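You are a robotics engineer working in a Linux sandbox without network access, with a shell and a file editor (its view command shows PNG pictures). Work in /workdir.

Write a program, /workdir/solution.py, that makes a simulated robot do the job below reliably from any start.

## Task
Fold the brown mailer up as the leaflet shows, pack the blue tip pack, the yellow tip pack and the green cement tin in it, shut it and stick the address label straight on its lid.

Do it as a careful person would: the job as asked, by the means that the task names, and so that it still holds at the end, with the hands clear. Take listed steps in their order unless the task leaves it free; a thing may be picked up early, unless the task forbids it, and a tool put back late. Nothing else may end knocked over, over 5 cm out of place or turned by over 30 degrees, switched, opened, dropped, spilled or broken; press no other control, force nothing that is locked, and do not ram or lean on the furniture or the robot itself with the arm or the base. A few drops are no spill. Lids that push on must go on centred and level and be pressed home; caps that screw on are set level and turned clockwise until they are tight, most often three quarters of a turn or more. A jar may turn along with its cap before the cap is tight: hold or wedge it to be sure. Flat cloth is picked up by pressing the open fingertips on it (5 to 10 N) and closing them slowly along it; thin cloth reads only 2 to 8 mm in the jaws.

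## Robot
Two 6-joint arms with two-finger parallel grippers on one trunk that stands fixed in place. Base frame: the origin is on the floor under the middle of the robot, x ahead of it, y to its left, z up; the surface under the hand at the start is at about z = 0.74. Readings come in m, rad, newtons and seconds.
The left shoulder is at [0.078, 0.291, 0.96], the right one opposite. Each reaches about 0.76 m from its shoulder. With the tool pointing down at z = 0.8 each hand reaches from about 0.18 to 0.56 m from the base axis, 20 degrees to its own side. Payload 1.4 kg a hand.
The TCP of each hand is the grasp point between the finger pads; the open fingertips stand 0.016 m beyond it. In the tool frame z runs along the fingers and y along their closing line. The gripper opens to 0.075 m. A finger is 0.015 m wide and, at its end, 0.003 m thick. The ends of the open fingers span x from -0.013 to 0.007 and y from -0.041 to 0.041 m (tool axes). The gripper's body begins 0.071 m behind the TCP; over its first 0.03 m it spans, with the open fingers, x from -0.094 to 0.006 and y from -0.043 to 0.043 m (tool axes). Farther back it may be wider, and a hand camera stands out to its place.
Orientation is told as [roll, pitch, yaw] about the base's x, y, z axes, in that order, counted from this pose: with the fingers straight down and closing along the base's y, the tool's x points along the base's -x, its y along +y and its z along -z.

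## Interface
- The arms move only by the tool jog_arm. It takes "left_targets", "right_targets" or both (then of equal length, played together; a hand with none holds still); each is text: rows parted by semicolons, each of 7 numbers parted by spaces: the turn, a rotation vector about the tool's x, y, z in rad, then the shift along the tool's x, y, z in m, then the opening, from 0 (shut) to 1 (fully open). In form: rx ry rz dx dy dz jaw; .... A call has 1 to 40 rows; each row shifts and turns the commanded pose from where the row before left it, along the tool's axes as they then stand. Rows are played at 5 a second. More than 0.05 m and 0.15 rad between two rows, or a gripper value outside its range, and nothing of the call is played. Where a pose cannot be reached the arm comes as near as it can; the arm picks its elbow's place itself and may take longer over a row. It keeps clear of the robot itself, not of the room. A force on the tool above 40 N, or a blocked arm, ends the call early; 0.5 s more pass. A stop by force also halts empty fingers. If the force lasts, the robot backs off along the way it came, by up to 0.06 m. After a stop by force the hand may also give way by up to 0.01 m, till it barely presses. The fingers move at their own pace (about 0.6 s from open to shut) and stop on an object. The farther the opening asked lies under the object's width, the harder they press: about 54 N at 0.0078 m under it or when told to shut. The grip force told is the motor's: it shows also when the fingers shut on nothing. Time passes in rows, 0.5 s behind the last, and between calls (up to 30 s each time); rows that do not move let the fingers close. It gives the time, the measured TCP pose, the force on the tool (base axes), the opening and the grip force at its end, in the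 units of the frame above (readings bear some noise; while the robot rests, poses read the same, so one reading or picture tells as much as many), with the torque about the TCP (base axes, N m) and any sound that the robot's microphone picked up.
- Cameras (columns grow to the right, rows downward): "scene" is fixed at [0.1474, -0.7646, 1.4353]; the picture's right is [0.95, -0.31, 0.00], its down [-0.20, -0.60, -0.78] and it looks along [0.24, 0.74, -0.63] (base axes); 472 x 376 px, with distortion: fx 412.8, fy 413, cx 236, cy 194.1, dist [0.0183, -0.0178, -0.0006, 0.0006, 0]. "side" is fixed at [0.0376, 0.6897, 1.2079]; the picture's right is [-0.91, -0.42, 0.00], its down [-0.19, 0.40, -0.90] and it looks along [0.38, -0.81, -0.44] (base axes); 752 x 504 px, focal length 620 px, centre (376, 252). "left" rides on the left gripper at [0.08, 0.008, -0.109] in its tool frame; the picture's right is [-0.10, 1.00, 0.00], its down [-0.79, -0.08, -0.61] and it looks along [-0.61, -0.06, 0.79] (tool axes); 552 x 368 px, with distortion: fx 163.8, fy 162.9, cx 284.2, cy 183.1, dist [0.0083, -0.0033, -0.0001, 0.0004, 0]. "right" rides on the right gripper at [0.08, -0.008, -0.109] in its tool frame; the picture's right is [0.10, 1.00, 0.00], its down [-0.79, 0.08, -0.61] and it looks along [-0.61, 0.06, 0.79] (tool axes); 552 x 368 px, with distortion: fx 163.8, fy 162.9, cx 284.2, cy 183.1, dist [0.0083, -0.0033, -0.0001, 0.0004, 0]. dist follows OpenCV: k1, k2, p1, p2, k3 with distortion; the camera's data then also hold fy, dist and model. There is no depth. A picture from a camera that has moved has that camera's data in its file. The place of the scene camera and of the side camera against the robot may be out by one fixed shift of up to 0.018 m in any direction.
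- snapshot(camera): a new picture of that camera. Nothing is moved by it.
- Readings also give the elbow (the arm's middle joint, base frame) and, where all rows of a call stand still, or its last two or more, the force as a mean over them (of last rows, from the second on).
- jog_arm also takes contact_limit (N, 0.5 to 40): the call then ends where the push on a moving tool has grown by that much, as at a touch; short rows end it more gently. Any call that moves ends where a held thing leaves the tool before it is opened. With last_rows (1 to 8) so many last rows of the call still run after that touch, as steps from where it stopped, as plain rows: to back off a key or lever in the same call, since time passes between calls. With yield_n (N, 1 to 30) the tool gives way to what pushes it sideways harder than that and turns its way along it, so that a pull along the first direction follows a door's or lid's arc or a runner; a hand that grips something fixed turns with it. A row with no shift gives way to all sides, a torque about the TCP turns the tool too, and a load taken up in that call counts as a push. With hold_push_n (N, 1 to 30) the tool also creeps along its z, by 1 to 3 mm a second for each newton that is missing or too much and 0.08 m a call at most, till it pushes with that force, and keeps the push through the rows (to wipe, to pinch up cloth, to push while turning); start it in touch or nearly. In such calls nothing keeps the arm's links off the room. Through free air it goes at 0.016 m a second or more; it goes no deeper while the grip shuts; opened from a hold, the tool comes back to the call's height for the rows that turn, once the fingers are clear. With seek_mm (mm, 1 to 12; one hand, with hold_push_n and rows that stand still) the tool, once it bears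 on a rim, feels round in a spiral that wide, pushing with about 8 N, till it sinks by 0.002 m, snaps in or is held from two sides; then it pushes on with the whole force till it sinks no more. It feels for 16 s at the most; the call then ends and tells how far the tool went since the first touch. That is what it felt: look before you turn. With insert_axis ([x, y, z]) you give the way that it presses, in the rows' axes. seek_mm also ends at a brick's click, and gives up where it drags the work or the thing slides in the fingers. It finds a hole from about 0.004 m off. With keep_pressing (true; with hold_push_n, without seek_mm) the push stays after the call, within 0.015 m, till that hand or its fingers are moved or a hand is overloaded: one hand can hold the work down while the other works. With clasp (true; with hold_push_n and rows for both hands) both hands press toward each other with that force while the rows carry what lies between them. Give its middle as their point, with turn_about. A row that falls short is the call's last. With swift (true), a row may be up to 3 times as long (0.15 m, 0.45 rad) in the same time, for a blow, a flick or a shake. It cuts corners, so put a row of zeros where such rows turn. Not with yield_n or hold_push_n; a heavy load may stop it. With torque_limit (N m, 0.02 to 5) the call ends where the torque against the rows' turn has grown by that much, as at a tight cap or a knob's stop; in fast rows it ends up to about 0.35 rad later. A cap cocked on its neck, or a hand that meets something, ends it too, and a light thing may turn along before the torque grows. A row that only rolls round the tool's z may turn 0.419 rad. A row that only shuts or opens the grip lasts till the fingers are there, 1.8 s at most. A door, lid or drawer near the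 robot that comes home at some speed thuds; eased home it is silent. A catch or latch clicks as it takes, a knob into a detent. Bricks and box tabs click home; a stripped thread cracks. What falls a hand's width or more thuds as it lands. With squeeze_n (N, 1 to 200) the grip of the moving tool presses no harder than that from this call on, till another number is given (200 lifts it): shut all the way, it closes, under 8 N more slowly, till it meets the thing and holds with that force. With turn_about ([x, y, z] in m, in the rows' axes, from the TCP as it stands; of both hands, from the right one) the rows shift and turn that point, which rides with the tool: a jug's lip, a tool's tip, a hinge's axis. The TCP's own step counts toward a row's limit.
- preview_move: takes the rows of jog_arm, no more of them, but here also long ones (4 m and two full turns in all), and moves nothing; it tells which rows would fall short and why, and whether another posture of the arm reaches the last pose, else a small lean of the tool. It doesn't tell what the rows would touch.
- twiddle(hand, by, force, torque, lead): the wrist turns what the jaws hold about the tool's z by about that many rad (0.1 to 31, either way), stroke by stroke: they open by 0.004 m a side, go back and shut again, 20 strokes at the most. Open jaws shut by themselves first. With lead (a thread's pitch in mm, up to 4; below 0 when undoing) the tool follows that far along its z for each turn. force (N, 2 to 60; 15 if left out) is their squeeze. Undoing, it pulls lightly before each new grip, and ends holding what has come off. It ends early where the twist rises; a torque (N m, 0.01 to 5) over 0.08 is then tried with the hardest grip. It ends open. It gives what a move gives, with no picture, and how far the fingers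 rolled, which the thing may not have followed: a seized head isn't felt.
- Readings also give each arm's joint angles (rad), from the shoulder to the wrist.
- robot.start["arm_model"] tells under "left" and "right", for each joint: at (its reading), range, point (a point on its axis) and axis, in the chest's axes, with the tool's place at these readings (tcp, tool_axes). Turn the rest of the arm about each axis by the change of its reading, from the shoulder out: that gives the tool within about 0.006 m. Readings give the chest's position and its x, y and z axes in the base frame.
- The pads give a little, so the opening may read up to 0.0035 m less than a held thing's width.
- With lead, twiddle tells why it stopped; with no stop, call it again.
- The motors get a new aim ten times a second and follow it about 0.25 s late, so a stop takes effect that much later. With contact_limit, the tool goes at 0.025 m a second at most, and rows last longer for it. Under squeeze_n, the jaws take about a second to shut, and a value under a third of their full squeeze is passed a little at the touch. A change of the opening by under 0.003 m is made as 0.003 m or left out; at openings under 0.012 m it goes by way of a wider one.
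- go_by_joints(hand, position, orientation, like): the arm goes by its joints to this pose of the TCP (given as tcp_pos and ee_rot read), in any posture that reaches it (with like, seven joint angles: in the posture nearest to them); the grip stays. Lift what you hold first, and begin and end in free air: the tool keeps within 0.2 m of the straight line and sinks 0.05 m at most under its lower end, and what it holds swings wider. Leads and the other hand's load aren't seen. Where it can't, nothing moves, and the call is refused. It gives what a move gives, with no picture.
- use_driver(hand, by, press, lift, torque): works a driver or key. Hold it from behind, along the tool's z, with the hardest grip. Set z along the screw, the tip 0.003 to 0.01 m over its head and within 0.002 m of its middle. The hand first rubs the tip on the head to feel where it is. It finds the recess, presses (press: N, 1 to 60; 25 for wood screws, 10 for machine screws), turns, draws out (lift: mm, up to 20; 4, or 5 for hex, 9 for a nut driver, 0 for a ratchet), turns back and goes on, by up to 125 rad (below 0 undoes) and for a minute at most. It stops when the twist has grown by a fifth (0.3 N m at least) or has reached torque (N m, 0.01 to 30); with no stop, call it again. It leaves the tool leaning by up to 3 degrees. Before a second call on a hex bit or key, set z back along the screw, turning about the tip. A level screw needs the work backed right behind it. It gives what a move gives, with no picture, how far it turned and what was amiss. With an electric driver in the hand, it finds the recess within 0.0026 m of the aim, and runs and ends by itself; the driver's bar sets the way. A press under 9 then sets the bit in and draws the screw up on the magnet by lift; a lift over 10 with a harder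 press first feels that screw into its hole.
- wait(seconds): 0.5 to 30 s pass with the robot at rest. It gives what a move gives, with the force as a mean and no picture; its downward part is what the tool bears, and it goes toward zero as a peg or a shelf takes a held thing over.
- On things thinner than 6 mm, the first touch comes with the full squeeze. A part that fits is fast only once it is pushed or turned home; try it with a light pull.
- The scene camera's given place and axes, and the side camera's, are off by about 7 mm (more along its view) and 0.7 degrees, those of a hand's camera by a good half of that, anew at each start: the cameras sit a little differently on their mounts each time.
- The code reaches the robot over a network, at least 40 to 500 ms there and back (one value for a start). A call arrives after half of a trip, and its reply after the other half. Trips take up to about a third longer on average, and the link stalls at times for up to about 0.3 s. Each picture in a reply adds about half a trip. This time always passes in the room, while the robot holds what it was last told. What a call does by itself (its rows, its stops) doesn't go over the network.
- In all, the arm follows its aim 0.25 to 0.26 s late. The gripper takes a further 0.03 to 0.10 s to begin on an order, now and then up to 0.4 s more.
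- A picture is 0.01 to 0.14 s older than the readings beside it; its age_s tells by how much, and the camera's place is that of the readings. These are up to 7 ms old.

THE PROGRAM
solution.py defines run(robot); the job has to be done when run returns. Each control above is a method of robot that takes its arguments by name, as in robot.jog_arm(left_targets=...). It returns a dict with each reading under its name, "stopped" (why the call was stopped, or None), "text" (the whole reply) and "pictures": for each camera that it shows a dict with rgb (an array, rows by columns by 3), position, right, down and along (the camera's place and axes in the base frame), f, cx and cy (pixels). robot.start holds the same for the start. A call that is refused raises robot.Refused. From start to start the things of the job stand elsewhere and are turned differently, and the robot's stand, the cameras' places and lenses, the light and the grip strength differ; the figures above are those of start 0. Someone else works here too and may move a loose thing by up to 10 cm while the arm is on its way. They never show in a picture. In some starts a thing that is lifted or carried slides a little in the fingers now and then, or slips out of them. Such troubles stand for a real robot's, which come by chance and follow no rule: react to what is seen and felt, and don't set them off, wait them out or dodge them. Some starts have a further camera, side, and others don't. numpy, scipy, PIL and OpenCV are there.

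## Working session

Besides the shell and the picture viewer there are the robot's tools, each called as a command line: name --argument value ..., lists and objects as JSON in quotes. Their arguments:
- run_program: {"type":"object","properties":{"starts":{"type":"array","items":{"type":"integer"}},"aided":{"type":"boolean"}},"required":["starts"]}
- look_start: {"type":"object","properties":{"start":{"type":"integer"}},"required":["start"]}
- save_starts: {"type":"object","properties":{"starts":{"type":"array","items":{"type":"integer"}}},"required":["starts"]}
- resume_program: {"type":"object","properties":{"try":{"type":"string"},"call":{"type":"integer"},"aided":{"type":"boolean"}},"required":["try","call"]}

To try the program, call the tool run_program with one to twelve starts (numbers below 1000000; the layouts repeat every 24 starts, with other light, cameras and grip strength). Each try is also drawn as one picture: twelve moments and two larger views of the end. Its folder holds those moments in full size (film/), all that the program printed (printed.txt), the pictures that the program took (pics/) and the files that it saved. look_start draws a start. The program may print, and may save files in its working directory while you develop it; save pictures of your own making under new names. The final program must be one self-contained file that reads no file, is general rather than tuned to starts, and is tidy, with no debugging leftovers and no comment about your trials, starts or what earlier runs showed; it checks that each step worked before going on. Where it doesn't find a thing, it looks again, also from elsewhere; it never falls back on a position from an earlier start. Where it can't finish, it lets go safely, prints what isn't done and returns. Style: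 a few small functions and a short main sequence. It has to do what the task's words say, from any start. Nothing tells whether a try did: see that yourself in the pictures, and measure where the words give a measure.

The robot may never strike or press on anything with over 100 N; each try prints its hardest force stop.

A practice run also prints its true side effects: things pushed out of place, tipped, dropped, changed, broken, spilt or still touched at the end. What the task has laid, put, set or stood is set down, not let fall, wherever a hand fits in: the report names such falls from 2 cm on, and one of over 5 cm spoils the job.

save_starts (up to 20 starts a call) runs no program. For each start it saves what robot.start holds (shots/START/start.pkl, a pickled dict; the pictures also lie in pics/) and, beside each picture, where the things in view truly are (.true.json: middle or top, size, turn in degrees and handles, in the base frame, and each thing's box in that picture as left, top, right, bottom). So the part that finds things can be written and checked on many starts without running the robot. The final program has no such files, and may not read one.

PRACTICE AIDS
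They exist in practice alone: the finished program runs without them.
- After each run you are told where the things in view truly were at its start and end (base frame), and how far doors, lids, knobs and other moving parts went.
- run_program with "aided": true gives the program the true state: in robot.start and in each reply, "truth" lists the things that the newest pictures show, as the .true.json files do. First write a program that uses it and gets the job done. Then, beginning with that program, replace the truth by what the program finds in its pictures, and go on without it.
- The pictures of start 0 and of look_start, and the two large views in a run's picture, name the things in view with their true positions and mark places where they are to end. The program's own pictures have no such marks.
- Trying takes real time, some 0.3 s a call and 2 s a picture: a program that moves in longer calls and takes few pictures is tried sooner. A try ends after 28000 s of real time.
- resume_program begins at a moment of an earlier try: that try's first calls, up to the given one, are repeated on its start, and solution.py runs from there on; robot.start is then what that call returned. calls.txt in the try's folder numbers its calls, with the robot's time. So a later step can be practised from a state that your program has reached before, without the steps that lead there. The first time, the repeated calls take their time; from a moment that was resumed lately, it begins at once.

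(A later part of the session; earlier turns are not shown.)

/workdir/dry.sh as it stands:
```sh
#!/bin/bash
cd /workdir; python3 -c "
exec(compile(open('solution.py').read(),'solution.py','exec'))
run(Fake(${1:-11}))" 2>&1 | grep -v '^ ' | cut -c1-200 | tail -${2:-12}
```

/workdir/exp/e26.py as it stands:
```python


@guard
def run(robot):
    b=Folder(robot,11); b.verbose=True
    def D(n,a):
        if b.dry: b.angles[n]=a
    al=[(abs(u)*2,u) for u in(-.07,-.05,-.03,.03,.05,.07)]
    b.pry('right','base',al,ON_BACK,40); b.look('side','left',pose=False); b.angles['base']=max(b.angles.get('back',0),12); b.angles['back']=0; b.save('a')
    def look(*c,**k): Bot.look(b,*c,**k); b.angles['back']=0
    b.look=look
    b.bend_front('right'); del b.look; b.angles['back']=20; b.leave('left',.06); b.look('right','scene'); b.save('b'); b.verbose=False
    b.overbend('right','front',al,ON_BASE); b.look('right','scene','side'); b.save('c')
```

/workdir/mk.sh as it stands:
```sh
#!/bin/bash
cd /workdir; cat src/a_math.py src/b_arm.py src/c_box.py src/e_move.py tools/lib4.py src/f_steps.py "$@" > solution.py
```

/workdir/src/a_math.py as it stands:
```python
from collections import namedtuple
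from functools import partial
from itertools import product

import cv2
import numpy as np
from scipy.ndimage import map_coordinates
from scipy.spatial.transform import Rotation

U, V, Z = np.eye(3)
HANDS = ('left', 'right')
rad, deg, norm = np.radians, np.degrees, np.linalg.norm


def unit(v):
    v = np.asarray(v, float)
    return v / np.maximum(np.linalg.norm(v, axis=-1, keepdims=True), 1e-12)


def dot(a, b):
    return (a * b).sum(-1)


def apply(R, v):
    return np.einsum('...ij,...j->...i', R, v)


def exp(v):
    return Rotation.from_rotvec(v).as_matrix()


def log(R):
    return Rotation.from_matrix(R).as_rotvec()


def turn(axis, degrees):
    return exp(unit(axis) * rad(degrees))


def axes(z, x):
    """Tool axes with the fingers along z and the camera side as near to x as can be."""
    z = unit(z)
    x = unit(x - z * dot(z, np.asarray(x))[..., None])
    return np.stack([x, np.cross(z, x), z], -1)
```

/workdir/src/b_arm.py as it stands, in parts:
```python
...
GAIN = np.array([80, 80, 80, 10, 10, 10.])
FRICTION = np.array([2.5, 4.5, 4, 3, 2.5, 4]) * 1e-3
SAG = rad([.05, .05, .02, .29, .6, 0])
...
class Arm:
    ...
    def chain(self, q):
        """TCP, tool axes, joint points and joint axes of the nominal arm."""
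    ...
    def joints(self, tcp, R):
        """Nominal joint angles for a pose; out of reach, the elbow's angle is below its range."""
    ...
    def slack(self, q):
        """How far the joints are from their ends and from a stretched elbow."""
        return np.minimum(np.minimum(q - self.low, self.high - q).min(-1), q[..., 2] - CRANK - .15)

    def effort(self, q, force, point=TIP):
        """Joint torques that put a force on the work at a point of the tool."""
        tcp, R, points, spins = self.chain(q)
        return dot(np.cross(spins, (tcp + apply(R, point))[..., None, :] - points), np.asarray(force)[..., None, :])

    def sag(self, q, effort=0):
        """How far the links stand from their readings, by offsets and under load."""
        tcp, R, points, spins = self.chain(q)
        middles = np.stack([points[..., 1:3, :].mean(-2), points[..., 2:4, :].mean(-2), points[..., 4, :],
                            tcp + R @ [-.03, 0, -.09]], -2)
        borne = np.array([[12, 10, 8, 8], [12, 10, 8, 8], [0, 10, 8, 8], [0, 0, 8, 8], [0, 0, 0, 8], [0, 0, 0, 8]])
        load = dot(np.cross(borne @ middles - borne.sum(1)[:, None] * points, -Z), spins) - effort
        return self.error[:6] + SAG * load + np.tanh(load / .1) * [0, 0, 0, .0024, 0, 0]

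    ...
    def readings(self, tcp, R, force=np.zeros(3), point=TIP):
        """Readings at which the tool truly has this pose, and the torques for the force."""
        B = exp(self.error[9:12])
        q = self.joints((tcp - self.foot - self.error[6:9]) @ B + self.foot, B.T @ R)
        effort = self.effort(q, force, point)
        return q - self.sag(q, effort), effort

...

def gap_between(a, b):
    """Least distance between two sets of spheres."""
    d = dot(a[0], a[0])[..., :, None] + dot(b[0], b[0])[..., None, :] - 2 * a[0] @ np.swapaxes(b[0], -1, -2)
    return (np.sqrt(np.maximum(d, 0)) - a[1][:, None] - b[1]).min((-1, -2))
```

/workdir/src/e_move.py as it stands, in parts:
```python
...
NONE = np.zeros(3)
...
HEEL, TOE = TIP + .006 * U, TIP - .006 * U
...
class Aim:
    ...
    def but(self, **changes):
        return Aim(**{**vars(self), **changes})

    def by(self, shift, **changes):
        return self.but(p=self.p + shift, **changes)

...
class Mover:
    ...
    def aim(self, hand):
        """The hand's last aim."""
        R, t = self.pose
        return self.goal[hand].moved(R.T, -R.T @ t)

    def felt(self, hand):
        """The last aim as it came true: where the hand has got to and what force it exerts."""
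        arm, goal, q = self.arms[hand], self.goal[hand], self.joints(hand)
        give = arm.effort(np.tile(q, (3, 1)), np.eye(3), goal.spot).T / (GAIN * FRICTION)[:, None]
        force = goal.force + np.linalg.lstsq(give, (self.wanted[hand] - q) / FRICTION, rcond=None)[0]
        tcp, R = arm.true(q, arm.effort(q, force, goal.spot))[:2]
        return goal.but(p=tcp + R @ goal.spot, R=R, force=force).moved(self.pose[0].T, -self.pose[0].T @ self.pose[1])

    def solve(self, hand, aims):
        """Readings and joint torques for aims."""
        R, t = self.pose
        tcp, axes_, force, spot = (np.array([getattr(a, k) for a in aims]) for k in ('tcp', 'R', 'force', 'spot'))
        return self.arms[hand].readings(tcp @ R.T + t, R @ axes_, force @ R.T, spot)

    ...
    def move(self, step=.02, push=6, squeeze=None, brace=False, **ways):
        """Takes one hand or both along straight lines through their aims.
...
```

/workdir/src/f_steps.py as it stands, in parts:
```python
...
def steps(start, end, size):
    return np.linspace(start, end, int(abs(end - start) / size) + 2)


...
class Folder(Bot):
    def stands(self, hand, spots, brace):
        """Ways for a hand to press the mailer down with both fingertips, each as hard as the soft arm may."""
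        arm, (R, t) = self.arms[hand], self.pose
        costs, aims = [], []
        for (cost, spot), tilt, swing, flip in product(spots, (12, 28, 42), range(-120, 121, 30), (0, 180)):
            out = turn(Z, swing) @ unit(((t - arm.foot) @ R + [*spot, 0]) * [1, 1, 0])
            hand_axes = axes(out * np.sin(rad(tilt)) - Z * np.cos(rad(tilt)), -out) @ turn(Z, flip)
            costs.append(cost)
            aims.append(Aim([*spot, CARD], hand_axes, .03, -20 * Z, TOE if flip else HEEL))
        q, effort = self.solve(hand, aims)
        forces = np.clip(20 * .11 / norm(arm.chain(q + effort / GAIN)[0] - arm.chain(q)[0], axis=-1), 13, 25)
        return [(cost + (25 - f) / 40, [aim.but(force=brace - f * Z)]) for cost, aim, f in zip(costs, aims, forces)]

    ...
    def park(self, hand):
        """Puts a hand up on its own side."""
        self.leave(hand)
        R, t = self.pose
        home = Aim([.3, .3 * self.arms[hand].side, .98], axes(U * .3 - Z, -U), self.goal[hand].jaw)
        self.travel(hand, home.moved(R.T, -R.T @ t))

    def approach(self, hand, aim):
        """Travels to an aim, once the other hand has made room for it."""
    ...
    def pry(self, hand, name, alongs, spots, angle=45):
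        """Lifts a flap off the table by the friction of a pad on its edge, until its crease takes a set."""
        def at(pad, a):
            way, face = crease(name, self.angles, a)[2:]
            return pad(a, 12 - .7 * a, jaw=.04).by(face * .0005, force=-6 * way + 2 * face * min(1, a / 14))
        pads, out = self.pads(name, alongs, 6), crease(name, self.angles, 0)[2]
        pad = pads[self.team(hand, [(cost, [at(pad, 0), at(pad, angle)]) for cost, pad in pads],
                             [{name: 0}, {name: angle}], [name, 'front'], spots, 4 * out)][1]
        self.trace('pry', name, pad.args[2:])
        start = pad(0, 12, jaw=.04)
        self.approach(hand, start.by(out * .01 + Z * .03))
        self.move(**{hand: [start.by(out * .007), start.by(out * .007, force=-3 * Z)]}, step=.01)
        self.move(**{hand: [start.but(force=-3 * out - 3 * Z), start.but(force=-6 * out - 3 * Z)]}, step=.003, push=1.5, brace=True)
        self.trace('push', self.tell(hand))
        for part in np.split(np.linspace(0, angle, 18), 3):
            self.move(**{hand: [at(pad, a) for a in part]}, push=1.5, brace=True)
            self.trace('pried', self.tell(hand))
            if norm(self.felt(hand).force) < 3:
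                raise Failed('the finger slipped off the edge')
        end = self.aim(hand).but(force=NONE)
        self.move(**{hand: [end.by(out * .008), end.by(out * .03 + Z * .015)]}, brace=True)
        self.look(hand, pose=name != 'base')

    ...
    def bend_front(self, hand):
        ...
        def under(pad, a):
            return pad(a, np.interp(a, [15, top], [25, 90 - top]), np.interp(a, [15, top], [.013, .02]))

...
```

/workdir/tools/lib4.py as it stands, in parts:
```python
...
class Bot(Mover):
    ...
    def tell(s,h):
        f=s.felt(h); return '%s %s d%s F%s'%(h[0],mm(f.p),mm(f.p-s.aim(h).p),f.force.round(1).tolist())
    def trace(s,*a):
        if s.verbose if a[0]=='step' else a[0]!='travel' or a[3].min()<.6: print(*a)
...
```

```bash
cd /workdir && python - <<'E'
s=open('src/b_arm.py').read()
s=s.replace('''    def sag(self, q, effort=0):''','''    def bearable(self, q, effort):
        """The share of these torques that can be asked for before the arm counts as blocked."""
        return .118 / np.maximum(norm(self.chain(q + effort / GAIN)[0] - self.chain(q)[0], axis=-1), .118)

    def sag(self, q, effort=0):''')
open('src/b_arm.py','w').write(s)
s=open('src/e_move.py').read()
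s=s.replace("""        return self.arms[hand].readings(tcp @ R.T + t, R @ axes_, force @ R.T, spot)""","""        q, effort = self.arms[hand].readings(tcp @ R.T + t, R @ axes_, force @ R.T, spot)
        return q, effort * self.arms[hand].bearable(q, effort)[:, None]""")
open('src/e_move.py','w').write(s)
s=open('src/f_steps.py').read()
s=s.replace("hand_axes, .03, -20 * Z, TOE","hand_axes, .03, brace - 25 * Z, TOE")
s=s.replace("""        q, effort = self.solve(hand, aims)
        forces = np.clip(20 * .11 / norm(arm.chain(q + effort / GAIN)[0] - arm.chain(q)[0], axis=-1), 13, 25)
""","""        q = self.solve(hand, aims)[0]
        forces = np.maximum(25 * arm.bearable(q, arm.effort(q, R @ aims[0].force)), 13)
""")
open('src/f_steps.py','w').write(s)
E
./mk.sh exp/e26.py; ./dry.sh 11 40 | grep -v '^step\|^pried\|^push'
```

```text
team right [-40, 100, 3] -16 [ 0.7  0.1 -0.7] [0.23  0.026 0.071 0.018] [0.878 0.02  0.305 0.017] 0.04 0.049
pry base (-0.07, -1, 0)
CK a 9
team right [-40, 100, 3] -16 [ 0.7  0.1 -0.7] [0.868 0.049 0.045 0.033] [0.878 0.02  0.305 0.018] 0.05 0.041
bend (-0.05, -1, -12)
pinch 0.075
CK b 26
team right [-60, 40, 3] -24 [-0.   0.2 -1. ] [0.503 0.031 0.055 0.021] [0.865 0.026 0.171 0.007] 0.028 0.027
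overbend front (-0.05, -1, -36)
CK c 44
```

run_program --starts '[11]' --aided true

```text
start 11: the program ran to its end; ended at 22 s after 8 calls; force stops 0; side effects: none; picture: runs/044_start11/film.png
truly, at the start (base frame, m): brown mailer middle [0.421, -0.001, 0.741], turned -98.0 degrees; blue tip pack middle [0.369, 0.274, 0.749], turned -116.0 degrees; brown mailer inside top [0.425, -0.001, 0.743], turned -98.0 degrees; yellow tip pack middle [0.551, 0.285, 0.749], turned 166.0 degrees; green cement tin middle [0.632, 0.184, 0.748], turned 66.0 degrees; address label middle [0.54, -0.367, 0.815], turned -99.0 degrees; brown mailer right front ear middle [0.313, -0.107, 0.741], turned to -0.0 degrees (shut 90.0, open 0.0); brown mailer right outer wall middle [0.402, -0.135, 0.741], turned to -0.0 degrees (shut 90.0, open 0.0); brown mailer right wall top middle [0.396, -0.174, 0.741], turned to 0.0 degrees (shut 90.0, open 0.0); brown mailer right inner wall middle [0.391, -0.213, 0.741], turned to 0.0 degrees (shut 90.0, open 0.0); brown mailer front wall middle [0.329, 0.012, 0.741], turned to -0.0 degrees (shut 90.0, open 0.0); brown mailer right back ear middle [0.495, -0.133, 0.741], turned to 0.0 degrees (shut 90.0, open 0.0); brown mailer back wall middle [0.513, -0.014, 0.741], turned to -0.0 degrees (shut 90.0, open 0.0); brown mailer left front ear middle [0.347, 0.131, 0.741], turned to -0.0 degrees (shut 90.0, open 0.0); brown mailer right lid wing middle [0.587, -0.139, 0.741], turned to 0.0 degrees (shut 90.0, open 0.0); brown mailer left outer wall middle [0.439, 0.133, 0.741], turned to -0.0 degrees (shut 90.0, open 0.0)
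truly, at the end (base frame, m): brown mailer middle [0.422, -0.003, 0.744], turned -97.0 degrees; blue tip pack middle [0.369, 0.274, 0.749], turned -116.0 degrees; brown mailer inside top [0.426, -0.004, 0.746], turned -97.0 degrees; yellow tip pack middle [0.551, 0.285, 0.749], turned 166.0 degrees; green cement tin middle [0.632, 0.184, 0.748], turned 66.0 degrees; address label middle [0.54, -0.367, 0.815], turned -99.0 degrees; brown mailer back wall middle [0.515, -0.014, 0.742], turned to 2.9 degrees (shut 90.0, open 0.0); brown mailer left back ear middle [0.528, 0.105, 0.742], turned to 0.0 degrees (shut 90.0, open 0.0); brown mailer lid middle [0.605, -0.025, 0.742], turned to 0.3 degrees (shut 90.0, open 0.0); brown mailer left lid wing middle [0.618, 0.088, 0.742], turned to 0.1 degrees (shut 90.0, open 0.0); brown mailer left outer wall middle [0.438, 0.131, 0.745], turned to 0.4 degrees (shut 90.0, open 0.0); brown mailer right outer wall middle [0.406, -0.137, 0.745], turned to 0.3 degrees (shut 90.0, open 0.0); brown mailer front wall middle [0.33, 0.008, 0.749], turned to 0.1 degrees (shut 90.0, open 0.0); brown mailer right front ear middle [0.317, -0.111, 0.749], turned to -0.0 degrees (shut 90.0, open 0.0); brown mailer left wall top middle [0.443, 0.171, 0.745], turned to -0.0 degrees (shut 90.0, open 0.0); brown mailer right wall top middle [0.401, -0.177, 0.745], turned to -0.0 degrees (shut 90.0, open 0.0)
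truly, parts that move: brown mailer right front ear turns from 90 (shut) to 0 (open) degrees: -0 at the start, -0 to -0 on the way, -0 at the end; brown mailer right outer wall turns from 90 (shut) to 0 (open) degrees: -0 at the start, -0 to 0.3 on the way, 0.3 at the end; brown mailer right wall top turns from 90 (shut) to 0 (open) degrees: 0 at the start, 0 to 0 on the way, -0 at the end; brown mailer right inner wall turns from 90 (shut) to 0 (open) degrees: 0 at the start, 0 to 0 on the way, 0 at the end; brown mailer front wall turns from 90 (shut) to 0 (open) degrees: -0 at the start, -0 to 7.5 on the way, 0.1 at the end; brown mailer right back ear turns from 90 (shut) to 0 (open) degrees: 0 at the start, 0 to 0 on the way, 0 at the end; brown mailer back wall turns from 90 (shut) to 0 (open) degrees: -0 at the start, -0 to 22.2 on the way, 2.9 at the end; brown mailer left front ear turns from 90 (shut) to 0 (open) degrees: -0 at the start, -0 to -0 on the way, -0 at the end
team right [-40, 100, 3] -16 [ 0.7  0.1 -0.7] [0.23  0.026 0.071 0.018] [0.878 0.02  0.305 0.017] 0.04 0.049
pry base (-0.07, -1, 0)
push r [72, -126, 0] d[2, 1, 0] F[-0.3, 5.6, -3.2]
pried r [74, -121, 38] d[4, 3, 0] F[-0.7, 5.3, 0.5]
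pried r [75, -106, 80] d[5, 4, -1] F[-0.5, 5.4, 0.2]
NOTE 8 stopped in row 6 (left hand): the arm was blocked (hand on something outside); the commanded pose is now the measured one
FAILED a move was cut short: stopped in row 6 (left hand): the arm was blocked (hand on something outside); the commanded pose is now the measured one
```

```bash
cd /workdir && cat > exp/e28.py <<'E'


def run(robot):
    b=Folder(robot,11); b.park('right')
    for A in b.arms.values(): A.bearable=lambda q,e:np.ones(len(q))
    A=b.arms['left']; st=[a for c,(a,) in b.stands('left',[(0,(-.04,.1))],NONE)]
    near=lambda z:min((a for a in st if A.slack(b.solve('left',[a])[0][0])>.15),key=lambda a:norm(a.R[:,2]-z))
    for a,br in (near([.7,.1,-.7]),-.3*V),(near([.7,.1,-.7]),NONE),(near([-.2,.1,-1]),NONE),(near([.5,.55,-.7]),NONE):
        b.approach('left',a.by(Z*.04,force=NONE)); b.move(left=a.but(force=NONE)); last=None
        for F in np.arange(10,34,1.):
            g=a.but(force=F*(br-Z))
            try:
                b.move(left=[g,g.but(force=g.force*.98),g,g.but(force=g.force*.98),g,g,g,g])
            except Failed as e: print(F,str(e)[20:90]); break
            q=b.joints('left'); p,R=A.chain(q)[:2]; pc,Rc=b.command['left']; last=(F,round(norm(pc-p),3),round(norm(log(R.T@Rc)),2),(A.joints(pc,Rc)-q).round(2),b.last['left_wrist_force'])
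        print(a.R[:,2].round(1),last); b.move(left=[a.but(force=NONE),a.by(Z*.04,force=NONE)])
E
./mk.sh exp/e28.py; ./dry.sh 11 40 | grep -v '^step\|^pried\|^push'
```

```text
[ 0.7  0.1 -0.7] (np.float64(33.0), np.float64(0.249), np.float64(0.84), array([0.03, 0.23, 0.16, 0.4 , 0.19, 0.05]), [0.1, 0.5, 1.2])
[ 0.7  0.1 -0.7] (np.float64(33.0), np.float64(0.194), np.float64(0.55), array([ 0.  ,  0.21,  0.11,  0.17,  0.25, -0.  ]), [0.1, 0.5, 1.2])
travel left 150 [ -0.234   2.196  11.528  33.333 193.619   8.466   1.243] [-0.003  0.066  0.231  1.     7.745  0.254  0.043]
[-0.   0.2 -1. ] (np.float64(33.0), np.float64(0.152), np.float64(0.31), array([ 0.  ,  0.21,  0.1 , -0.  ,  0.02, -0.  ]), [0.1, 0.5, 1.2])
travel left 150 [ -0.234   2.195  11.528  33.333 193.413   8.466   1.243] [-0.003  0.066  0.231  1.     7.737  0.254  0.043]
[ 0.5  0.4 -0.7] (np.float64(33.0), np.float64(0.235), np.float64(0.71), array([ 0.  ,  0.21,  0.12,  0.37,  0.13, -0.  ]), [0.1, 0.5, 1.2])
```

run_program --starts '[11]' --aided true

```text
start 11: the program ran to its end; ended at 143 s after 62 calls; force stops 0; side effects: none; picture: runs/045_start11/film.png
truly, at the start (base frame, m): brown mailer middle [0.421, -0.001, 0.741], turned -98.0 degrees; blue tip pack middle [0.369, 0.274, 0.749], turned -116.0 degrees; brown mailer inside top [0.425, -0.001, 0.743], turned -98.0 degrees; yellow tip pack middle [0.551, 0.285, 0.749], turned 166.0 degrees; green cement tin middle [0.632, 0.184, 0.748], turned 66.0 degrees; address label middle [0.54, -0.367, 0.815], turned -99.0 degrees; brown mailer right front ear middle [0.313, -0.107, 0.741], turned to -0.0 degrees (shut 90.0, open 0.0); brown mailer right outer wall middle [0.402, -0.135, 0.741], turned to -0.0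 degrees (shut 90.0, open 0.0); brown mailer right wall top middle [0.396, -0.174, 0.741], turned to 0.0 degrees (shut 90.0, open 0.0); brown mailer right inner wall middle [0.391, -0.213, 0.741], turned to 0.0 degrees (shut 90.0, open 0.0); brown mailer front wall middle [0.329, 0.012, 0.741], turned to -0.0 degrees (shut 90.0, open 0.0); brown mailer right back ear middle [0.495, -0.133, 0.741], turned to 0.0 degrees (shut 90.0, open 0.0); brown mailer back wall middle [0.513, -0.014, 0.741], turned to -0.0 degrees (shut 90.0, open 0.0); brown mailer left front ear middle [0.347, 0.131, 0.741], turned to -0.0 degrees (shut 90.0, open 0.0); brown mailer right lid wing middle [0.587, -0.139, 0.741], turned to 0.0 degrees (shut 90.0, open 0.0); brown mailer left outer wall middle [0.439, 0.133, 0.741], turned to -0.0 degrees (shut 90.0, open 0.0)
truly, at the end (base frame, m): brown mailer middle [0.425, -0.004, 0.742], turned -99.0 degrees; blue tip pack middle [0.369, 0.274, 0.749], turned -116.0 degrees; brown mailer inside top [0.429, -0.005, 0.743], turned -99.0 degrees; yellow tip pack middle [0.551, 0.285, 0.749], turned 166.0 degrees; green cement tin middle [0.632, 0.184, 0.748], turned 66.0 degrees; address label middle [0.54, -0.367, 0.815], turned -99.0 degrees; brown mailer back wall middle [0.518, -0.019, 0.742], turned to -0.0 degrees (shut 90.0, open 0.0); brown mailer left back ear middle [0.534, 0.1, 0.742], turned to 0.1 degrees (shut 90.0, open 0.0); brown mailer left outer wall middle [0.446, 0.129, 0.742], turned to 0.0 degrees (shut 90.0, open 0.0); brown mailer lid middle [0.608, -0.033, 0.742], turned to 0.0 degrees (shut 90.0, open 0.0); brown mailer left lid wing middle [0.625, 0.08, 0.742], turned to 0.0 degrees (shut 90.0, open 0.0); brown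 mailer left wall top middle [0.452, 0.168, 0.742], turned to -0.0 degrees (shut 90.0, open 0.0); brown mailer right back ear middle [0.498, -0.137, 0.742], turned to 0.0 degrees (shut 90.0, open 0.0); brown mailer left inner wall middle [0.458, 0.207, 0.742], turned to -0.0 degrees (shut 90.0, open 0.0); brown mailer front wall middle [0.334, 0.01, 0.741], turned to 0.0 degrees (shut 90.0, open 0.0); brown mailer left front ear middle [0.353, 0.128, 0.742], turned to 0.0 degrees (shut 90.0, open 0.0)
truly, parts that move: brown mailer right front ear turns from 90 (shut) to 0 (open) degrees: -0 at the start, -0 to -0 on the way, -0 at the end; brown mailer right outer wall turns from 90 (shut) to 0 (open) degrees: -0 at the start, -0 to -0 on the way, -0 at the end; brown mailer right wall top turns from 90 (shut) to 0 (open) degrees: 0 at the start, 0 to 0 on the way, 0 at the end; brown mailer right inner wall turns from 90 (shut) to 0 (open) degrees: 0 at the start, 0 to 0 on the way, 0 at the end; brown mailer front wall turns from 90 (shut) to 0 (open) degrees: -0 at the start, -0 to -0 on the way, 0 at the end; brown mailer right back ear turns from 90 (shut) to 0 (open) degrees: 0 at the start, 0 to 0 on the way, 0 at the end; brown mailer back wall turns from 90 (shut) to 0 (open) degrees: -0 at the start, -0 to -0 on the way, -0 at the end; brown mailer left front ear turns from 90 (shut) to 0 (open) degrees: -0 at the start, -0 to -0 on the way, 0 at the end
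NOTE 9 stopped in row 8 (left hand): the arm was blocked (hand on something outside); the commanded pose is now the measured one
15.0 : stopped in row 8 (left hand): the arm was blocked (hand on something
[ 0.7  0.1 -0.7] (np.float64(14.0), np.float64(0.114), np.float64(0.36), array([0.01, 0.1 , 0.07, 0.17, 0.08, 0.02]), [2.7, -0.6, 13.8])
NOTE 29 stopped in row 8 (left hand): the arm was blocked (hand on something outside); the commanded pose is now the measured one
26.0 : stopped in row 8 (left hand): the arm was blocked (hand on something
[ 0.7  0.1 -0.7] (np.float64(25.0), np.float64(0.143), np.float64(0.4), array([-0.  ,  0.16,  0.07,  0.12,  0.18, -0.  ]), [-1.9, 0.7, 26.3])
travel left 150 [ -0.234   2.196  11.528  33.333 193.619   8.444   1.243] [-0.003  0.066  0.231  1.     7.745  0.253  0.043]
NOTE 49 stopped in row 4 (left hand): the arm was blocked (hand on something outside); the commanded pose is now the measured one
26.0 : stopped in row 4 (left hand): the arm was blocked (hand on something
[-0.   0.2 -1. ] (np.float64(25.0), np.float64(0.108), np.float64(0.2), array([ 0.  ,  0.16,  0.07, -0.03,  0.01, -0.  ]), [0.8, -0.2, 27.7])
travel left 150 [ -0.234   2.195  11.528  33.333 193.413   8.448   1.243] [-0.003  0.066  0.231  1.     7.737  0.253  0.043]
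NOTE 61 stopped in row 8 (left hand): the arm was blocked (hand on something outside); the commanded pose is now the measured one
18.0 : stopped in row 8 (left hand): the arm was blocked (hand on something
[ 0.5  0.4 -0.7] (np.float64(17.0), np.float64(0.128), np.float64(0.37), array([-0.  ,  0.1 ,  0.07,  0.19,  0.07, -0.01]), [-0.9, 0.2, 19.0])
```

```bash
cd /workdir && python - <<'E'
s=open('src/b_arm.py').read()
a=s.index("    def bearable"); b=s.index("    def sag(")
s=s[:a]+s[b:]
s=s.replace("""def gap_between(a, b):""",'''def bearable(effort):
    """The share of these joint torques that can be asked for before an arm counts as blocked."""
    return 1 / np.maximum(abs(effort / GAIN / LAG).max(-1), 1)


def gap_between(a, b):''')
s=s.replace("FRICTION = ","LAG = np.array([.148, .148, .148, .162, .162, .162])\nFRICTION = ",1)
open('src/b_arm.py','w').write(s)
s=open('src/e_move.py').read()
s=s.replace("self.arms[hand].bearable(q, effort)","bearable(effort)")
open('src/e_move.py','w').write(s)
s=open('src/f_steps.py').read()
s=s.replace("""        forces = np.maximum(25 * arm.bearable(q, arm.effort(q, R @ aims[0].force)), 13)
""","""        forces = np.maximum(25 * np.minimum(*(bearable(arm.effort(q, R @ f - 25 * Z)) for f in (NONE, 1.3 * brace))), 13)
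""")
open('src/f_steps.py','w').write(s)
E
./mk.sh exp/e26.py; ./dry.sh 11 40 | grep -v '^step\|^pried\|^push'
```

```text
team right [-40, 100, 3] -14 [ 0.7  0.1 -0.7] [0.23  0.026 0.071 0.018] [0.878 0.02  0.305 0.017] 0.04 0.047
pry base (-0.07, -1, 0)
CK a 9
team right [-40, 100, 3] -14 [ 0.7  0.1 -0.7] [0.868 0.049 0.045 0.033] [0.878 0.021 0.306 0.018] 0.05 0.041
bend (-0.05, -1, -12)
pinch 0.075
CK b 26
team right [-60, 40, 3] -24 [-0.   0.2 -1. ] [0.503 0.031 0.055 0.021] [0.865 0.026 0.171 0.007] 0.028 0.028
overbend front (-0.05, -1, -36)
CK c 44
```

run_program --starts '[11]' --aided true

```text
start 11: the program ran to its end; ended at 85 s after 58 calls; force stops 0; side effects: parcel is still touched; picture: runs/046_start11/film.png
truly, at the start (base frame, m): brown mailer middle [0.421, -0.001, 0.741], turned -98.0 degrees; blue tip pack middle [0.369, 0.274, 0.749], turned -116.0 degrees; brown mailer inside top [0.425, -0.001, 0.743], turned -98.0 degrees; yellow tip pack middle [0.551, 0.285, 0.749], turned 166.0 degrees; green cement tin middle [0.632, 0.184, 0.748], turned 66.0 degrees; address label middle [0.54, -0.367, 0.815], turned -99.0 degrees; brown mailer right front ear middle [0.313, -0.107, 0.741], turned to -0.0 degrees (shut 90.0, open 0.0); brown mailer right outer wall middle [0.402, -0.135, 0.741], turned to -0.0 degrees (shut 90.0, open 0.0); brown mailer right wall top middle [0.396, -0.174, 0.741], turned to 0.0 degrees (shut 90.0, open 0.0); brown mailer right inner wall middle [0.391, -0.213, 0.741], turned to 0.0 degrees (shut 90.0, open 0.0); brown mailer front wall middle [0.329, 0.012, 0.741], turned to -0.0 degrees (shut 90.0, open 0.0); brown mailer right back ear middle [0.495, -0.133, 0.741], turned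 to 0.0 degrees (shut 90.0, open 0.0); brown mailer back wall middle [0.513, -0.014, 0.741], turned to -0.0 degrees (shut 90.0, open 0.0); brown mailer left front ear middle [0.347, 0.131, 0.741], turned to -0.0 degrees (shut 90.0, open 0.0); brown mailer right lid wing middle [0.587, -0.139, 0.741], turned to 0.0 degrees (shut 90.0, open 0.0); brown mailer left outer wall middle [0.439, 0.133, 0.741], turned to -0.0 degrees (shut 90.0, open 0.0)
truly, at the end (base frame, m): brown mailer middle [0.423, -0.004, 0.741], turned -96.0 degrees; blue tip pack middle [0.369, 0.274, 0.749], turned -116.0 degrees; brown mailer inside top [0.427, -0.005, 0.743], turned -96.0 degrees; yellow tip pack middle [0.551, 0.285, 0.749], turned 166.0 degrees; green cement tin middle [0.632, 0.184, 0.748], turned 66.0 degrees; address label middle [0.54, -0.367, 0.815], turned -99.0 degrees; brown mailer left back ear middle [0.526, 0.105, 0.748], turned to 0.0 degrees (shut 90.0, open 0.0); brown mailer back wall middle [0.515, -0.014, 0.748], turned to 10.0 degrees (shut 90.0, open 0.0); brown mailer left outer wall middle [0.437, 0.13, 0.742], turned to 0.1 degrees (shut 90.0, open 0.0); brown mailer left wall top middle [0.442, 0.17, 0.742], turned to -0.0 degrees (shut 90.0, open 0.0); brown mailer front wall middle [0.33, 0.006, 0.742], turned to -0.0 degrees (shut 90.0, open 0.0); brown mailer right front ear middle [0.318, -0.114, 0.742], turned to 0.0 degrees (shut 90.0, open 0.0); brown mailer left front ear middle [0.345, 0.125, 0.742], turned to 0.0 degrees (shut 90.0, open 0.0); brown mailer left lid wing middle [0.616, 0.089, 0.763], turned to 0.1 degrees (shut 90.0, open 0.0); brown mailer lid middle [0.604, -0.024, 0.763], turned to -0.8 degrees (shut 90.0, open 0.0);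 brown mailer right outer wall middle [0.408, -0.138, 0.742], turned to 0.1 degrees (shut 90.0, open 0.0)
truly, parts that move: brown mailer right front ear turns from 90 (shut) to 0 (open) degrees: -0 at the start, -0 to -0 on the way, 0 at the end; brown mailer right outer wall turns from 90 (shut) to 0 (open) degrees: -0 at the start, -0 to 0.7 on the way, 0.1 at the end; brown mailer right wall top turns from 90 (shut) to 0 (open) degrees: 0 at the start, 0 to 0 on the way, -0 at the end; brown mailer right inner wall turns from 90 (shut) to 0 (open) degrees: 0 at the start, 0 to 0 on the way, 0 at the end; brown mailer front wall turns from 90 (shut) to 0 (open) degrees: -0 at the start, -0 to 7.3 on the way, -0 at the end; brown mailer right back ear turns from 90 (shut) to 0 (open) degrees: 0 at the start, 0 to 0 on the way, 0 at the end; brown mailer back wall turns from 90 (shut) to 0 (open) degrees: -0 at the start, -0 to 36.2 on the way, 10 at the end; brown mailer left front ear turns from 90 (shut) to 0 (open) degrees: -0 at the start, -0 to -0 on the way, 0 at the end
team right [-40, 100, 3] -14 [ 0.7  0.1 -0.7] [0.23  0.026 0.071 0.018] [0.878 0.02  0.305 0.017] 0.04 0.047
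pry base (-0.07, -1, 0)
push r [71, -127, 1] d[1, 1, 1] F[-0.1, 5.8, -3.0]
pried r [77, -119, 37] d[7, 5, -1] F[-1.1, 4.9, 1.1]
pried r [77, -105, 80] d[7, 5, -1] F[-1.2, 5.2, -0.4]
pried r [77, -81, 119] d[7, 4, 0] F[-1.1, 4.9, -1.9]
 b=6.2 ([0.423, -0.004, 0.748], -96.0, 6)
 b=6.3 ([0.423, -0.004, 0.748], -96.0, 6)
CK a 12
team right [-40, 100, 3] -14 [ 0.7  0.1 -0.7] [0.868 0.049 0.045 0.033] [0.878 0.021 0.306 0.018] 0.05 0.041
bend (-0.05, -1, -12)
step 20 r [50, -111, 48] d[0, 0, -2] F[0.3, -0.6, 1.2]
step 28 r [49, -98, 74] d[-1, 1, 1] F[0.4, -0.2, 0.9]
step 36 r [50, -82, 95] d[0, 2, 1] F[0.1, -0.2, 0.6]
step 44 r [51, -67, 113] d[1, 0, 0] F[0.1, 0.0, 0.3]
step 52 r [51, -45, 129] d[1, 1, -1] F[0.0, -0.3, 0.5]
 follow 52 r [51, -45, 129] d[1, 1, -1] F[0.0, -0.3, 0.5]
pinch 0.0
 b=6.4 ([0.423, -0.004, 0.748], -96.0, 6)
step 14 r [45, -54, 124] d[1, 0, 0] F[-0.0, -0.0, -0.4]
step 29 r [45, -61, 113] d[1, -1, -2] F[0.5, -0.6, 0.5]
step 43 r [46, -66, 104] d[2, -2, -1] F[0.1, -0.0, 0.3]
step 57 r [45, -68, 93] d[0, 0, 0] F[-0.1, -0.1, -0.1]
step 71 r [44, -70, 80] d[0, -1, -1] F[0.2, -0.1, 0.3]
step 86 r [45, -69, 67] d[1, -1, 0] F[0.0, -0.3, 0.1]
step 100 r [45, -67, 52] d[1, -2, -1] F[0.1, -0.2, 0.4]
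 follow 100 r [45, -67, 52] d[1, -2, -1] F[0.1, -0.2, 0.4]
 b=6.4 ([0.423, -0.004, 0.748], -96.0, 6)
 b=7 ([0.423, -0.004, 0.749], -96.0, 7)
CK b 33
team right [-60, 40, 3] -24 [-0.   0.2 -1. ] [0.417 0.008 0.027 0.021] [0.862 0.026 0.172 0.007] 0.028 0.026
overbend front (-0.05, -1, -36)
 follow 176 r [48, 2, 10] d[-2, 0, 3] F[0.3, -0.0, -0.2]
 b=10 ([0.423, -0.004, 0.741], -96.0, 0)
 b=10 ([0.423, -0.004, 0.741], -96.0, 0)
CK c 58
```

```bash
cd /workdir && sed -i "s/ON_BACK,40)/ON_BACK,50)/; s/max(b.angles.get('back',0),12)/b.angles.get('back',9)/" exp/e26.py && sed -i "s/np.interp(a, \[15, top\], \[25, 90 - top\]), np.interp(a, \[15, top\], \[.013, .02\])/np.interp(a, [10, top], [20, 90 - top]), np.interp(a, [10, top], [.015, .02])/" src/f_steps.py && ./mk.sh exp/e26.py; ./dry.sh 11 40 | grep -v '^step\|^pried\|^push' | head -4
```

```text
team right [-60, 100, 3] -21 [-0.2  0.1 -1. ] [0.374 0.026 0.061 0.021] [0.253 0.025 0.286 0.019] 0.056 0.034
pry base (-0.07, -1, -24)
CK a 9
team right [-60, 100, 3] -21 [-0.2  0.1 -1. ] [0.659 0.009 0.038 0.022] [0.253 0.025 0.286 0.02 ] 0.051 0.035
```

run_program --starts '[11]' --aided true

```text
start 11: the program ran to its end; ended at 17 s after 6 calls; force stops 0; side effects: parcel back is still touched; picture: runs/047_start11/film.png
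truly, at the start (base frame, m): brown mailer middle [0.421, -0.001, 0.741], turned -98.0 degrees; blue tip pack middle [0.369, 0.274, 0.749], turned -116.0 degrees; brown mailer inside top [0.425, -0.001, 0.743], turned -98.0 degrees; yellow tip pack middle [0.551, 0.285, 0.749], turned 166.0 degrees; green cement tin middle [0.632, 0.184, 0.748], turned 66.0 degrees; address label middle [0.54, -0.367, 0.815], turned -99.0 degrees; brown mailer right front ear middle [0.313, -0.107, 0.741], turned to -0.0 degrees (shut 90.0, open 0.0); brown mailer right outer wall middle [0.402, -0.135, 0.741], turned to -0.0 degrees (shut 90.0, open 0.0); brown mailer right wall top middle [0.396, -0.174, 0.741], turned to 0.0 degrees (shut 90.0, open 0.0); brown mailer right inner wall middle [0.391, -0.213, 0.741], turned to 0.0 degrees (shut 90.0, open 0.0); brown mailer front wall middle [0.329, 0.012, 0.741], turned to -0.0 degrees (shut 90.0, open 0.0); brown mailer right back ear middle [0.495, -0.133, 0.741], turned to 0.0 degrees (shut 90.0, open 0.0); brown mailer back wall middle [0.513, -0.014, 0.741], turned to -0.0 degrees (shut 90.0, open 0.0); brown mailer left front ear middle [0.347, 0.131, 0.741], turned to -0.0 degrees (shut 90.0, open 0.0); brown mailer right lid wing middle [0.587, -0.139, 0.741], turned to 0.0 degrees (shut 90.0, open 0.0); brown mailer left outer wall middle [0.439, 0.133, 0.741], turned to -0.0 degrees (shut 90.0, open 0.0)
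truly, at the end (base frame, m): brown mailer middle [0.422, -0.003, 0.742], turned -97.0 degrees; blue tip pack middle [0.369, 0.274, 0.749], turned -116.0 degrees; brown mailer inside top [0.426, -0.003, 0.743], turned -97.0 degrees; yellow tip pack middle [0.551, 0.285, 0.749], turned 166.0 degrees; green cement tin middle [0.632, 0.184, 0.748], turned 66.0 degrees; address label middle [0.54, -0.367, 0.815], turned -99.0 degrees; brown mailer left back ear middle [0.527, 0.106, 0.742], turned to 0.0 degrees (shut 90.0, open 0.0); brown mailer back wall middle [0.515, -0.014, 0.741], turned to -0.0 degrees (shut 90.0, open 0.0); brown mailer left lid wing middle [0.618, 0.089, 0.742], turned to 0.1 degrees (shut 90.0, open 0.0); brown mailer front wall middle [0.33, 0.008, 0.742], turned to -0.0 degrees (shut 90.0, open 0.0); brown mailer right front ear middle [0.317, -0.111, 0.742], turned to 0.0 degrees (shut 90.0, open 0.0); brown mailer lid middle [0.605, -0.025, 0.742], turned to 0.0 degrees (shut 90.0, open 0.0); brown mailer left outer wall middle [0.438, 0.131, 0.742], turned to 0.0 degrees (shut 90.0, open 0.0); brown mailer right outer wall middle [0.406, -0.137, 0.742], turned to 0.0 degrees (shut 90.0, open 0.0); brown mailer left wall top middle [0.443, 0.171, 0.742], turned to -0.0 degrees (shut 90.0, open 0.0); brown mailer right wall top middle [0.401, -0.176, 0.742], turned to 0.0 degrees (shut 90.0, open 0.0)
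truly, parts that move: brown mailer right front ear turns from 90 (shut) to 0 (open) degrees: -0 at the start, -0 to -0 on the way, 0 at the end; brown mailer right outer wall turns from 90 (shut) to 0 (open) degrees: -0 at the start, -0 to -0 on the way, 0 at the end; brown mailer right wall top turns from 90 (shut) to 0 (open) degrees: 0 at the start, 0 to 0 on the way, 0 at the end; brown mailer right inner wall turns from 90 (shut) to 0 (open) degrees: 0 at the start, 0 to 0 on the way, 0 at the end; brown mailer front wall turns from 90 (shut) to 0 (open) degrees: -0 at the start, -0 to -0 on the way, -0 at the end; brown mailer right back ear turns from 90 (shut) to 0 (open) degrees: 0 at the start, 0 to 0 on the way, 0 at the end; brown mailer back wall turns from 90 (shut) to 0 (open) degrees: -0 at the start, -0 to -0 on the way, -0 at the end; brown mailer left front ear turns from 90 (shut) to 0 (open) degrees: -0 at the start, -0 to -0 on the way, -0 at the end
team right [-60, 100, 3] -21 [-0.2  0.1 -1. ] [0.374 0.026 0.061 0.021] [0.253 0.025 0.286 0.019] 0.056 0.034
pry base (-0.07, -1, -24)
push r [73, -134, 0] d[3, -6, 0] F[-1.1, 7.4, -5.9]
pried r [57, -74, 61] d[-13, 48, 13] F[-0.1, -0.3, 0.3]
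FAILED the finger slipped off the edge
```

```bash
cd /workdir && python - <<'E'
s=open('src/f_steps.py').read()
s=s.replace("return pad(a, 12 - .7 * a, jaw=.04)","return pad(a, max(12 - .7 * a, -6), jaw=.04)")
a=s.index("        self.move(**{hand: [start.by(out * .007)"); b=s.index("        self.trace('push'")
s=s[:a]+"""        self.move(**{hand: [start.by(out * .006 + Z * .004), start.by(out * .005, force=-3 * Z)]}, step=.01, push=1.5)
        floor = Z * self.felt(hand).p[2]
        self.trace('floor', self.tell(hand))
        ramp = (.004, 1, 1.5), (.002, 2, 1), (0, 3, 1), (0, 4, 1.2), (0, 4, 3), (0, 6, 3)
        self.move(**{hand: [start.by(floor + out * d, force=-push * out - down * Z) for d, push, down in ramp]}, push=1, brace=True)
"""+s[b:]
s=s.replace("[at(pad, a) for a in part]","[at(pad, a).by(floor) for a in part]")
open('src/f_steps.py','w').write(s)
E
./mk.sh exp/e26.py; ./dry.sh 11 40 | grep -v '^step\|^pried\|^push' | head -5
```

```text
team right [-40, 100, 3] -14 [ 0.7  0.1 -0.7] [0.279 0.026 0.071 0.018] [0.878 0.02  0.305 0.017] 0.043 0.047
pry base (-0.07, -1, 0)
floor r [70, -133, 0] d[0, 0, 0] F[0.0, 0.0, -3.0]
CK a 9
team right [-40, 100, 3] -14 [ 0.7  0.1 -0.7] [0.879 0.01  0.043 0.033] [0.878 0.021 0.306 0.018] 0.05 0.041
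```

run_program --starts '[11]' --aided true

```text
start 11: the program ran to its end; ended at 22 s after 8 calls; force stops 0; side effects: parcel back is still touched; picture: runs/048_start11/film.png
truly, at the start (base frame, m): brown mailer middle [0.421, -0.001, 0.741], turned -98.0 degrees; blue tip pack middle [0.369, 0.274, 0.749], turned -116.0 degrees; brown mailer inside top [0.425, -0.001, 0.743], turned -98.0 degrees; yellow tip pack middle [0.551, 0.285, 0.749], turned 166.0 degrees; green cement tin middle [0.632, 0.184, 0.748], turned 66.0 degrees; address label middle [0.54, -0.367, 0.815], turned -99.0 degrees; brown mailer right front ear middle [0.313, -0.107, 0.741], turned to -0.0 degrees (shut 90.0, open 0.0); brown mailer right outer wall middle [0.402, -0.135, 0.741], turned to -0.0 degrees (shut 90.0, open 0.0); brown mailer right wall top middle [0.396, -0.174, 0.741], turned to 0.0 degrees (shut 90.0, open 0.0); brown mailer right inner wall middle [0.391, -0.213, 0.741], turned to 0.0 degrees (shut 90.0, open 0.0); brown mailer front wall middle [0.329, 0.012, 0.741], turned to -0.0 degrees (shut 90.0, open 0.0); brown mailer right back ear middle [0.495, -0.133, 0.741], turned to 0.0 degrees (shut 90.0, open 0.0); brown mailer back wall middle [0.513, -0.014, 0.741], turned to -0.0 degrees (shut 90.0, open 0.0); brown mailer left front ear middle [0.347, 0.131, 0.741], turned to -0.0 degrees (shut 90.0, open 0.0); brown mailer right lid wing middle [0.587, -0.139, 0.741], turned to 0.0 degrees (shut 90.0, open 0.0); brown mailer left outer wall middle [0.439, 0.133, 0.741], turned to -0.0 degrees (shut 90.0, open 0.0)
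truly, at the end (base frame, m): brown mailer middle [0.423, -0.004, 0.747], turned -96.0 degrees; blue tip pack middle [0.369, 0.274, 0.749], turned -116.0 degrees; brown mailer inside top [0.427, -0.005, 0.748], turned -96.0 degrees; yellow tip pack middle [0.551, 0.285, 0.749], turned 166.0 degrees; green cement tin middle [0.632, 0.184, 0.748], turned 66.0 degrees; address label middle [0.54, -0.367, 0.815], turned -99.0 degrees; brown mailer back wall middle [0.515, -0.014, 0.742], turned to 5.7 degrees (shut 90.0, open 0.0); brown mailer left back ear middle [0.527, 0.106, 0.742], turned to 0.0 degrees (shut 90.0, open 0.0); brown mailer lid middle [0.606, -0.024, 0.742], turned to 0.4 degrees (shut 90.0, open 0.0); brown mailer left lid wing middle [0.618, 0.09, 0.742], turned to 0.0 degrees (shut 90.0, open 0.0); brown mailer left outer wall middle [0.437, 0.13, 0.748], turned to 0.8 degrees (shut 90.0, open 0.0); brown mailer left wall top middle [0.442, 0.17, 0.748], turned to -0.0 degrees (shut 90.0, open 0.0); brown mailer right outer wall middle [0.409, -0.138, 0.748], turned to 0.6 degrees (shut 90.0, open 0.0); brown mailer front wall middle [0.331, 0.006, 0.757], turned to 0.3 degrees (shut 90.0, open 0.0); brown mailer right front ear middle [0.32, -0.114, 0.756], turned to -0.0 degrees (shut 90.0, open 0.0); brown mailer right back ear middle [0.501, -0.133, 0.742], turned to 0.0 degrees (shut 90.0, open 0.0)
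truly, parts that move: brown mailer right front ear turns from 90 (shut) to 0 (open) degrees: -0 at the start, -0 to -0 on the way, -0 at the end; brown mailer right outer wall turns from 90 (shut) to 0 (open) degrees: -0 at the start, -0 to 0.6 on the way, 0.6 at the end; brown mailer right wall top turns from 90 (shut) to 0 (open) degrees: 0 at the start, 0 to 0 on the way, 0 at the end; brown mailer right inner wall turns from 90 (shut) to 0 (open) degrees: 0 at the start, 0 to 0 on the way, 0 at the end; brown mailer front wall turns from 90 (shut) to 0 (open) degrees: -0 at the start, -0 to 7.3 on the way, 0.3 at the end; brown mailer right back ear turns from 90 (shut) to 0 (open) degrees: 0 at the start, 0 to 0 on the way, 0 at the end; brown mailer back wall turns from 90 (shut) to 0 (open) degrees: -0 at the start, -0 to 29.2 on the way, 5.7 at the end; brown mailer left front ear turns from 90 (shut) to 0 (open) degrees: -0 at the start, -0 to -0 on the way, -0 at the end
team right [-40, 100, 3] -14 [ 0.7  0.1 -0.7] [0.279 0.026 0.071 0.018] [0.878 0.02  0.305 0.017] 0.043 0.047
pry base (-0.07, -1, 0)
floor r [72, -135, 0] d[2, -3, 0] F[-0.0, 0.4, -3.0]
push r [72, -127, 0] d[2, 1, 1] F[-0.2, 5.8, -3.2]
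pried r [77, -117, 47] d[7, 5, 0] F[-1.1, 4.9, 0.5]
pried r [77, -93, 101] d[7, 6, 2] F[-1.1, 5.0, -2.2]
pried r [60, -27, 132] d[-10, 36, -9] F[0.7, 0.2, 0.3]
FAILED the finger slipped off the edge
```

```bash
cd /workdir && python - <<'E'
s=open('src/f_steps.py').read()
s=s.replace("return pad(a, max(12 - .7 * a, -6), jaw=.04)","return pad(a, 12 - .7 * a, jaw=.04)")
a=s.index("        self.trace('push'"); b=s.index("        end = self.aim(hand).but(force=NONE)")
s=s[:a]+"""        self.move(**{hand: [at(pad, a).by(floor) for a in steps(0, angle, 3)]}, push=1.5, brace=True)
        self.trace('pried', self.tell(hand))
"""+s[b:]
s=s.replace("        self.trace('floor', self.tell(hand))\n","")
s=s.replace("np.interp(a, [10, top], [.015, .02])","np.interp(a, [0, 6, top], [-.002, .017, .02])")
open('src/f_steps.py','w').write(s)
E
sed -i "s/ON_BACK,50)/ON_BACK,36)/" exp/e26.py; ./mk.sh exp/e26.py; ./dry.sh 11 40 | grep -v '^step\|^pried\|^push' | head -2
```

```text
team right [-40, 100, 3] -14 [ 0.7  0.1 -0.7] [0.333 0.026 0.071 0.018] [0.878 0.02  0.305 0.017] 0.039 0.041
pry base (-0.07, -1, 0)
```

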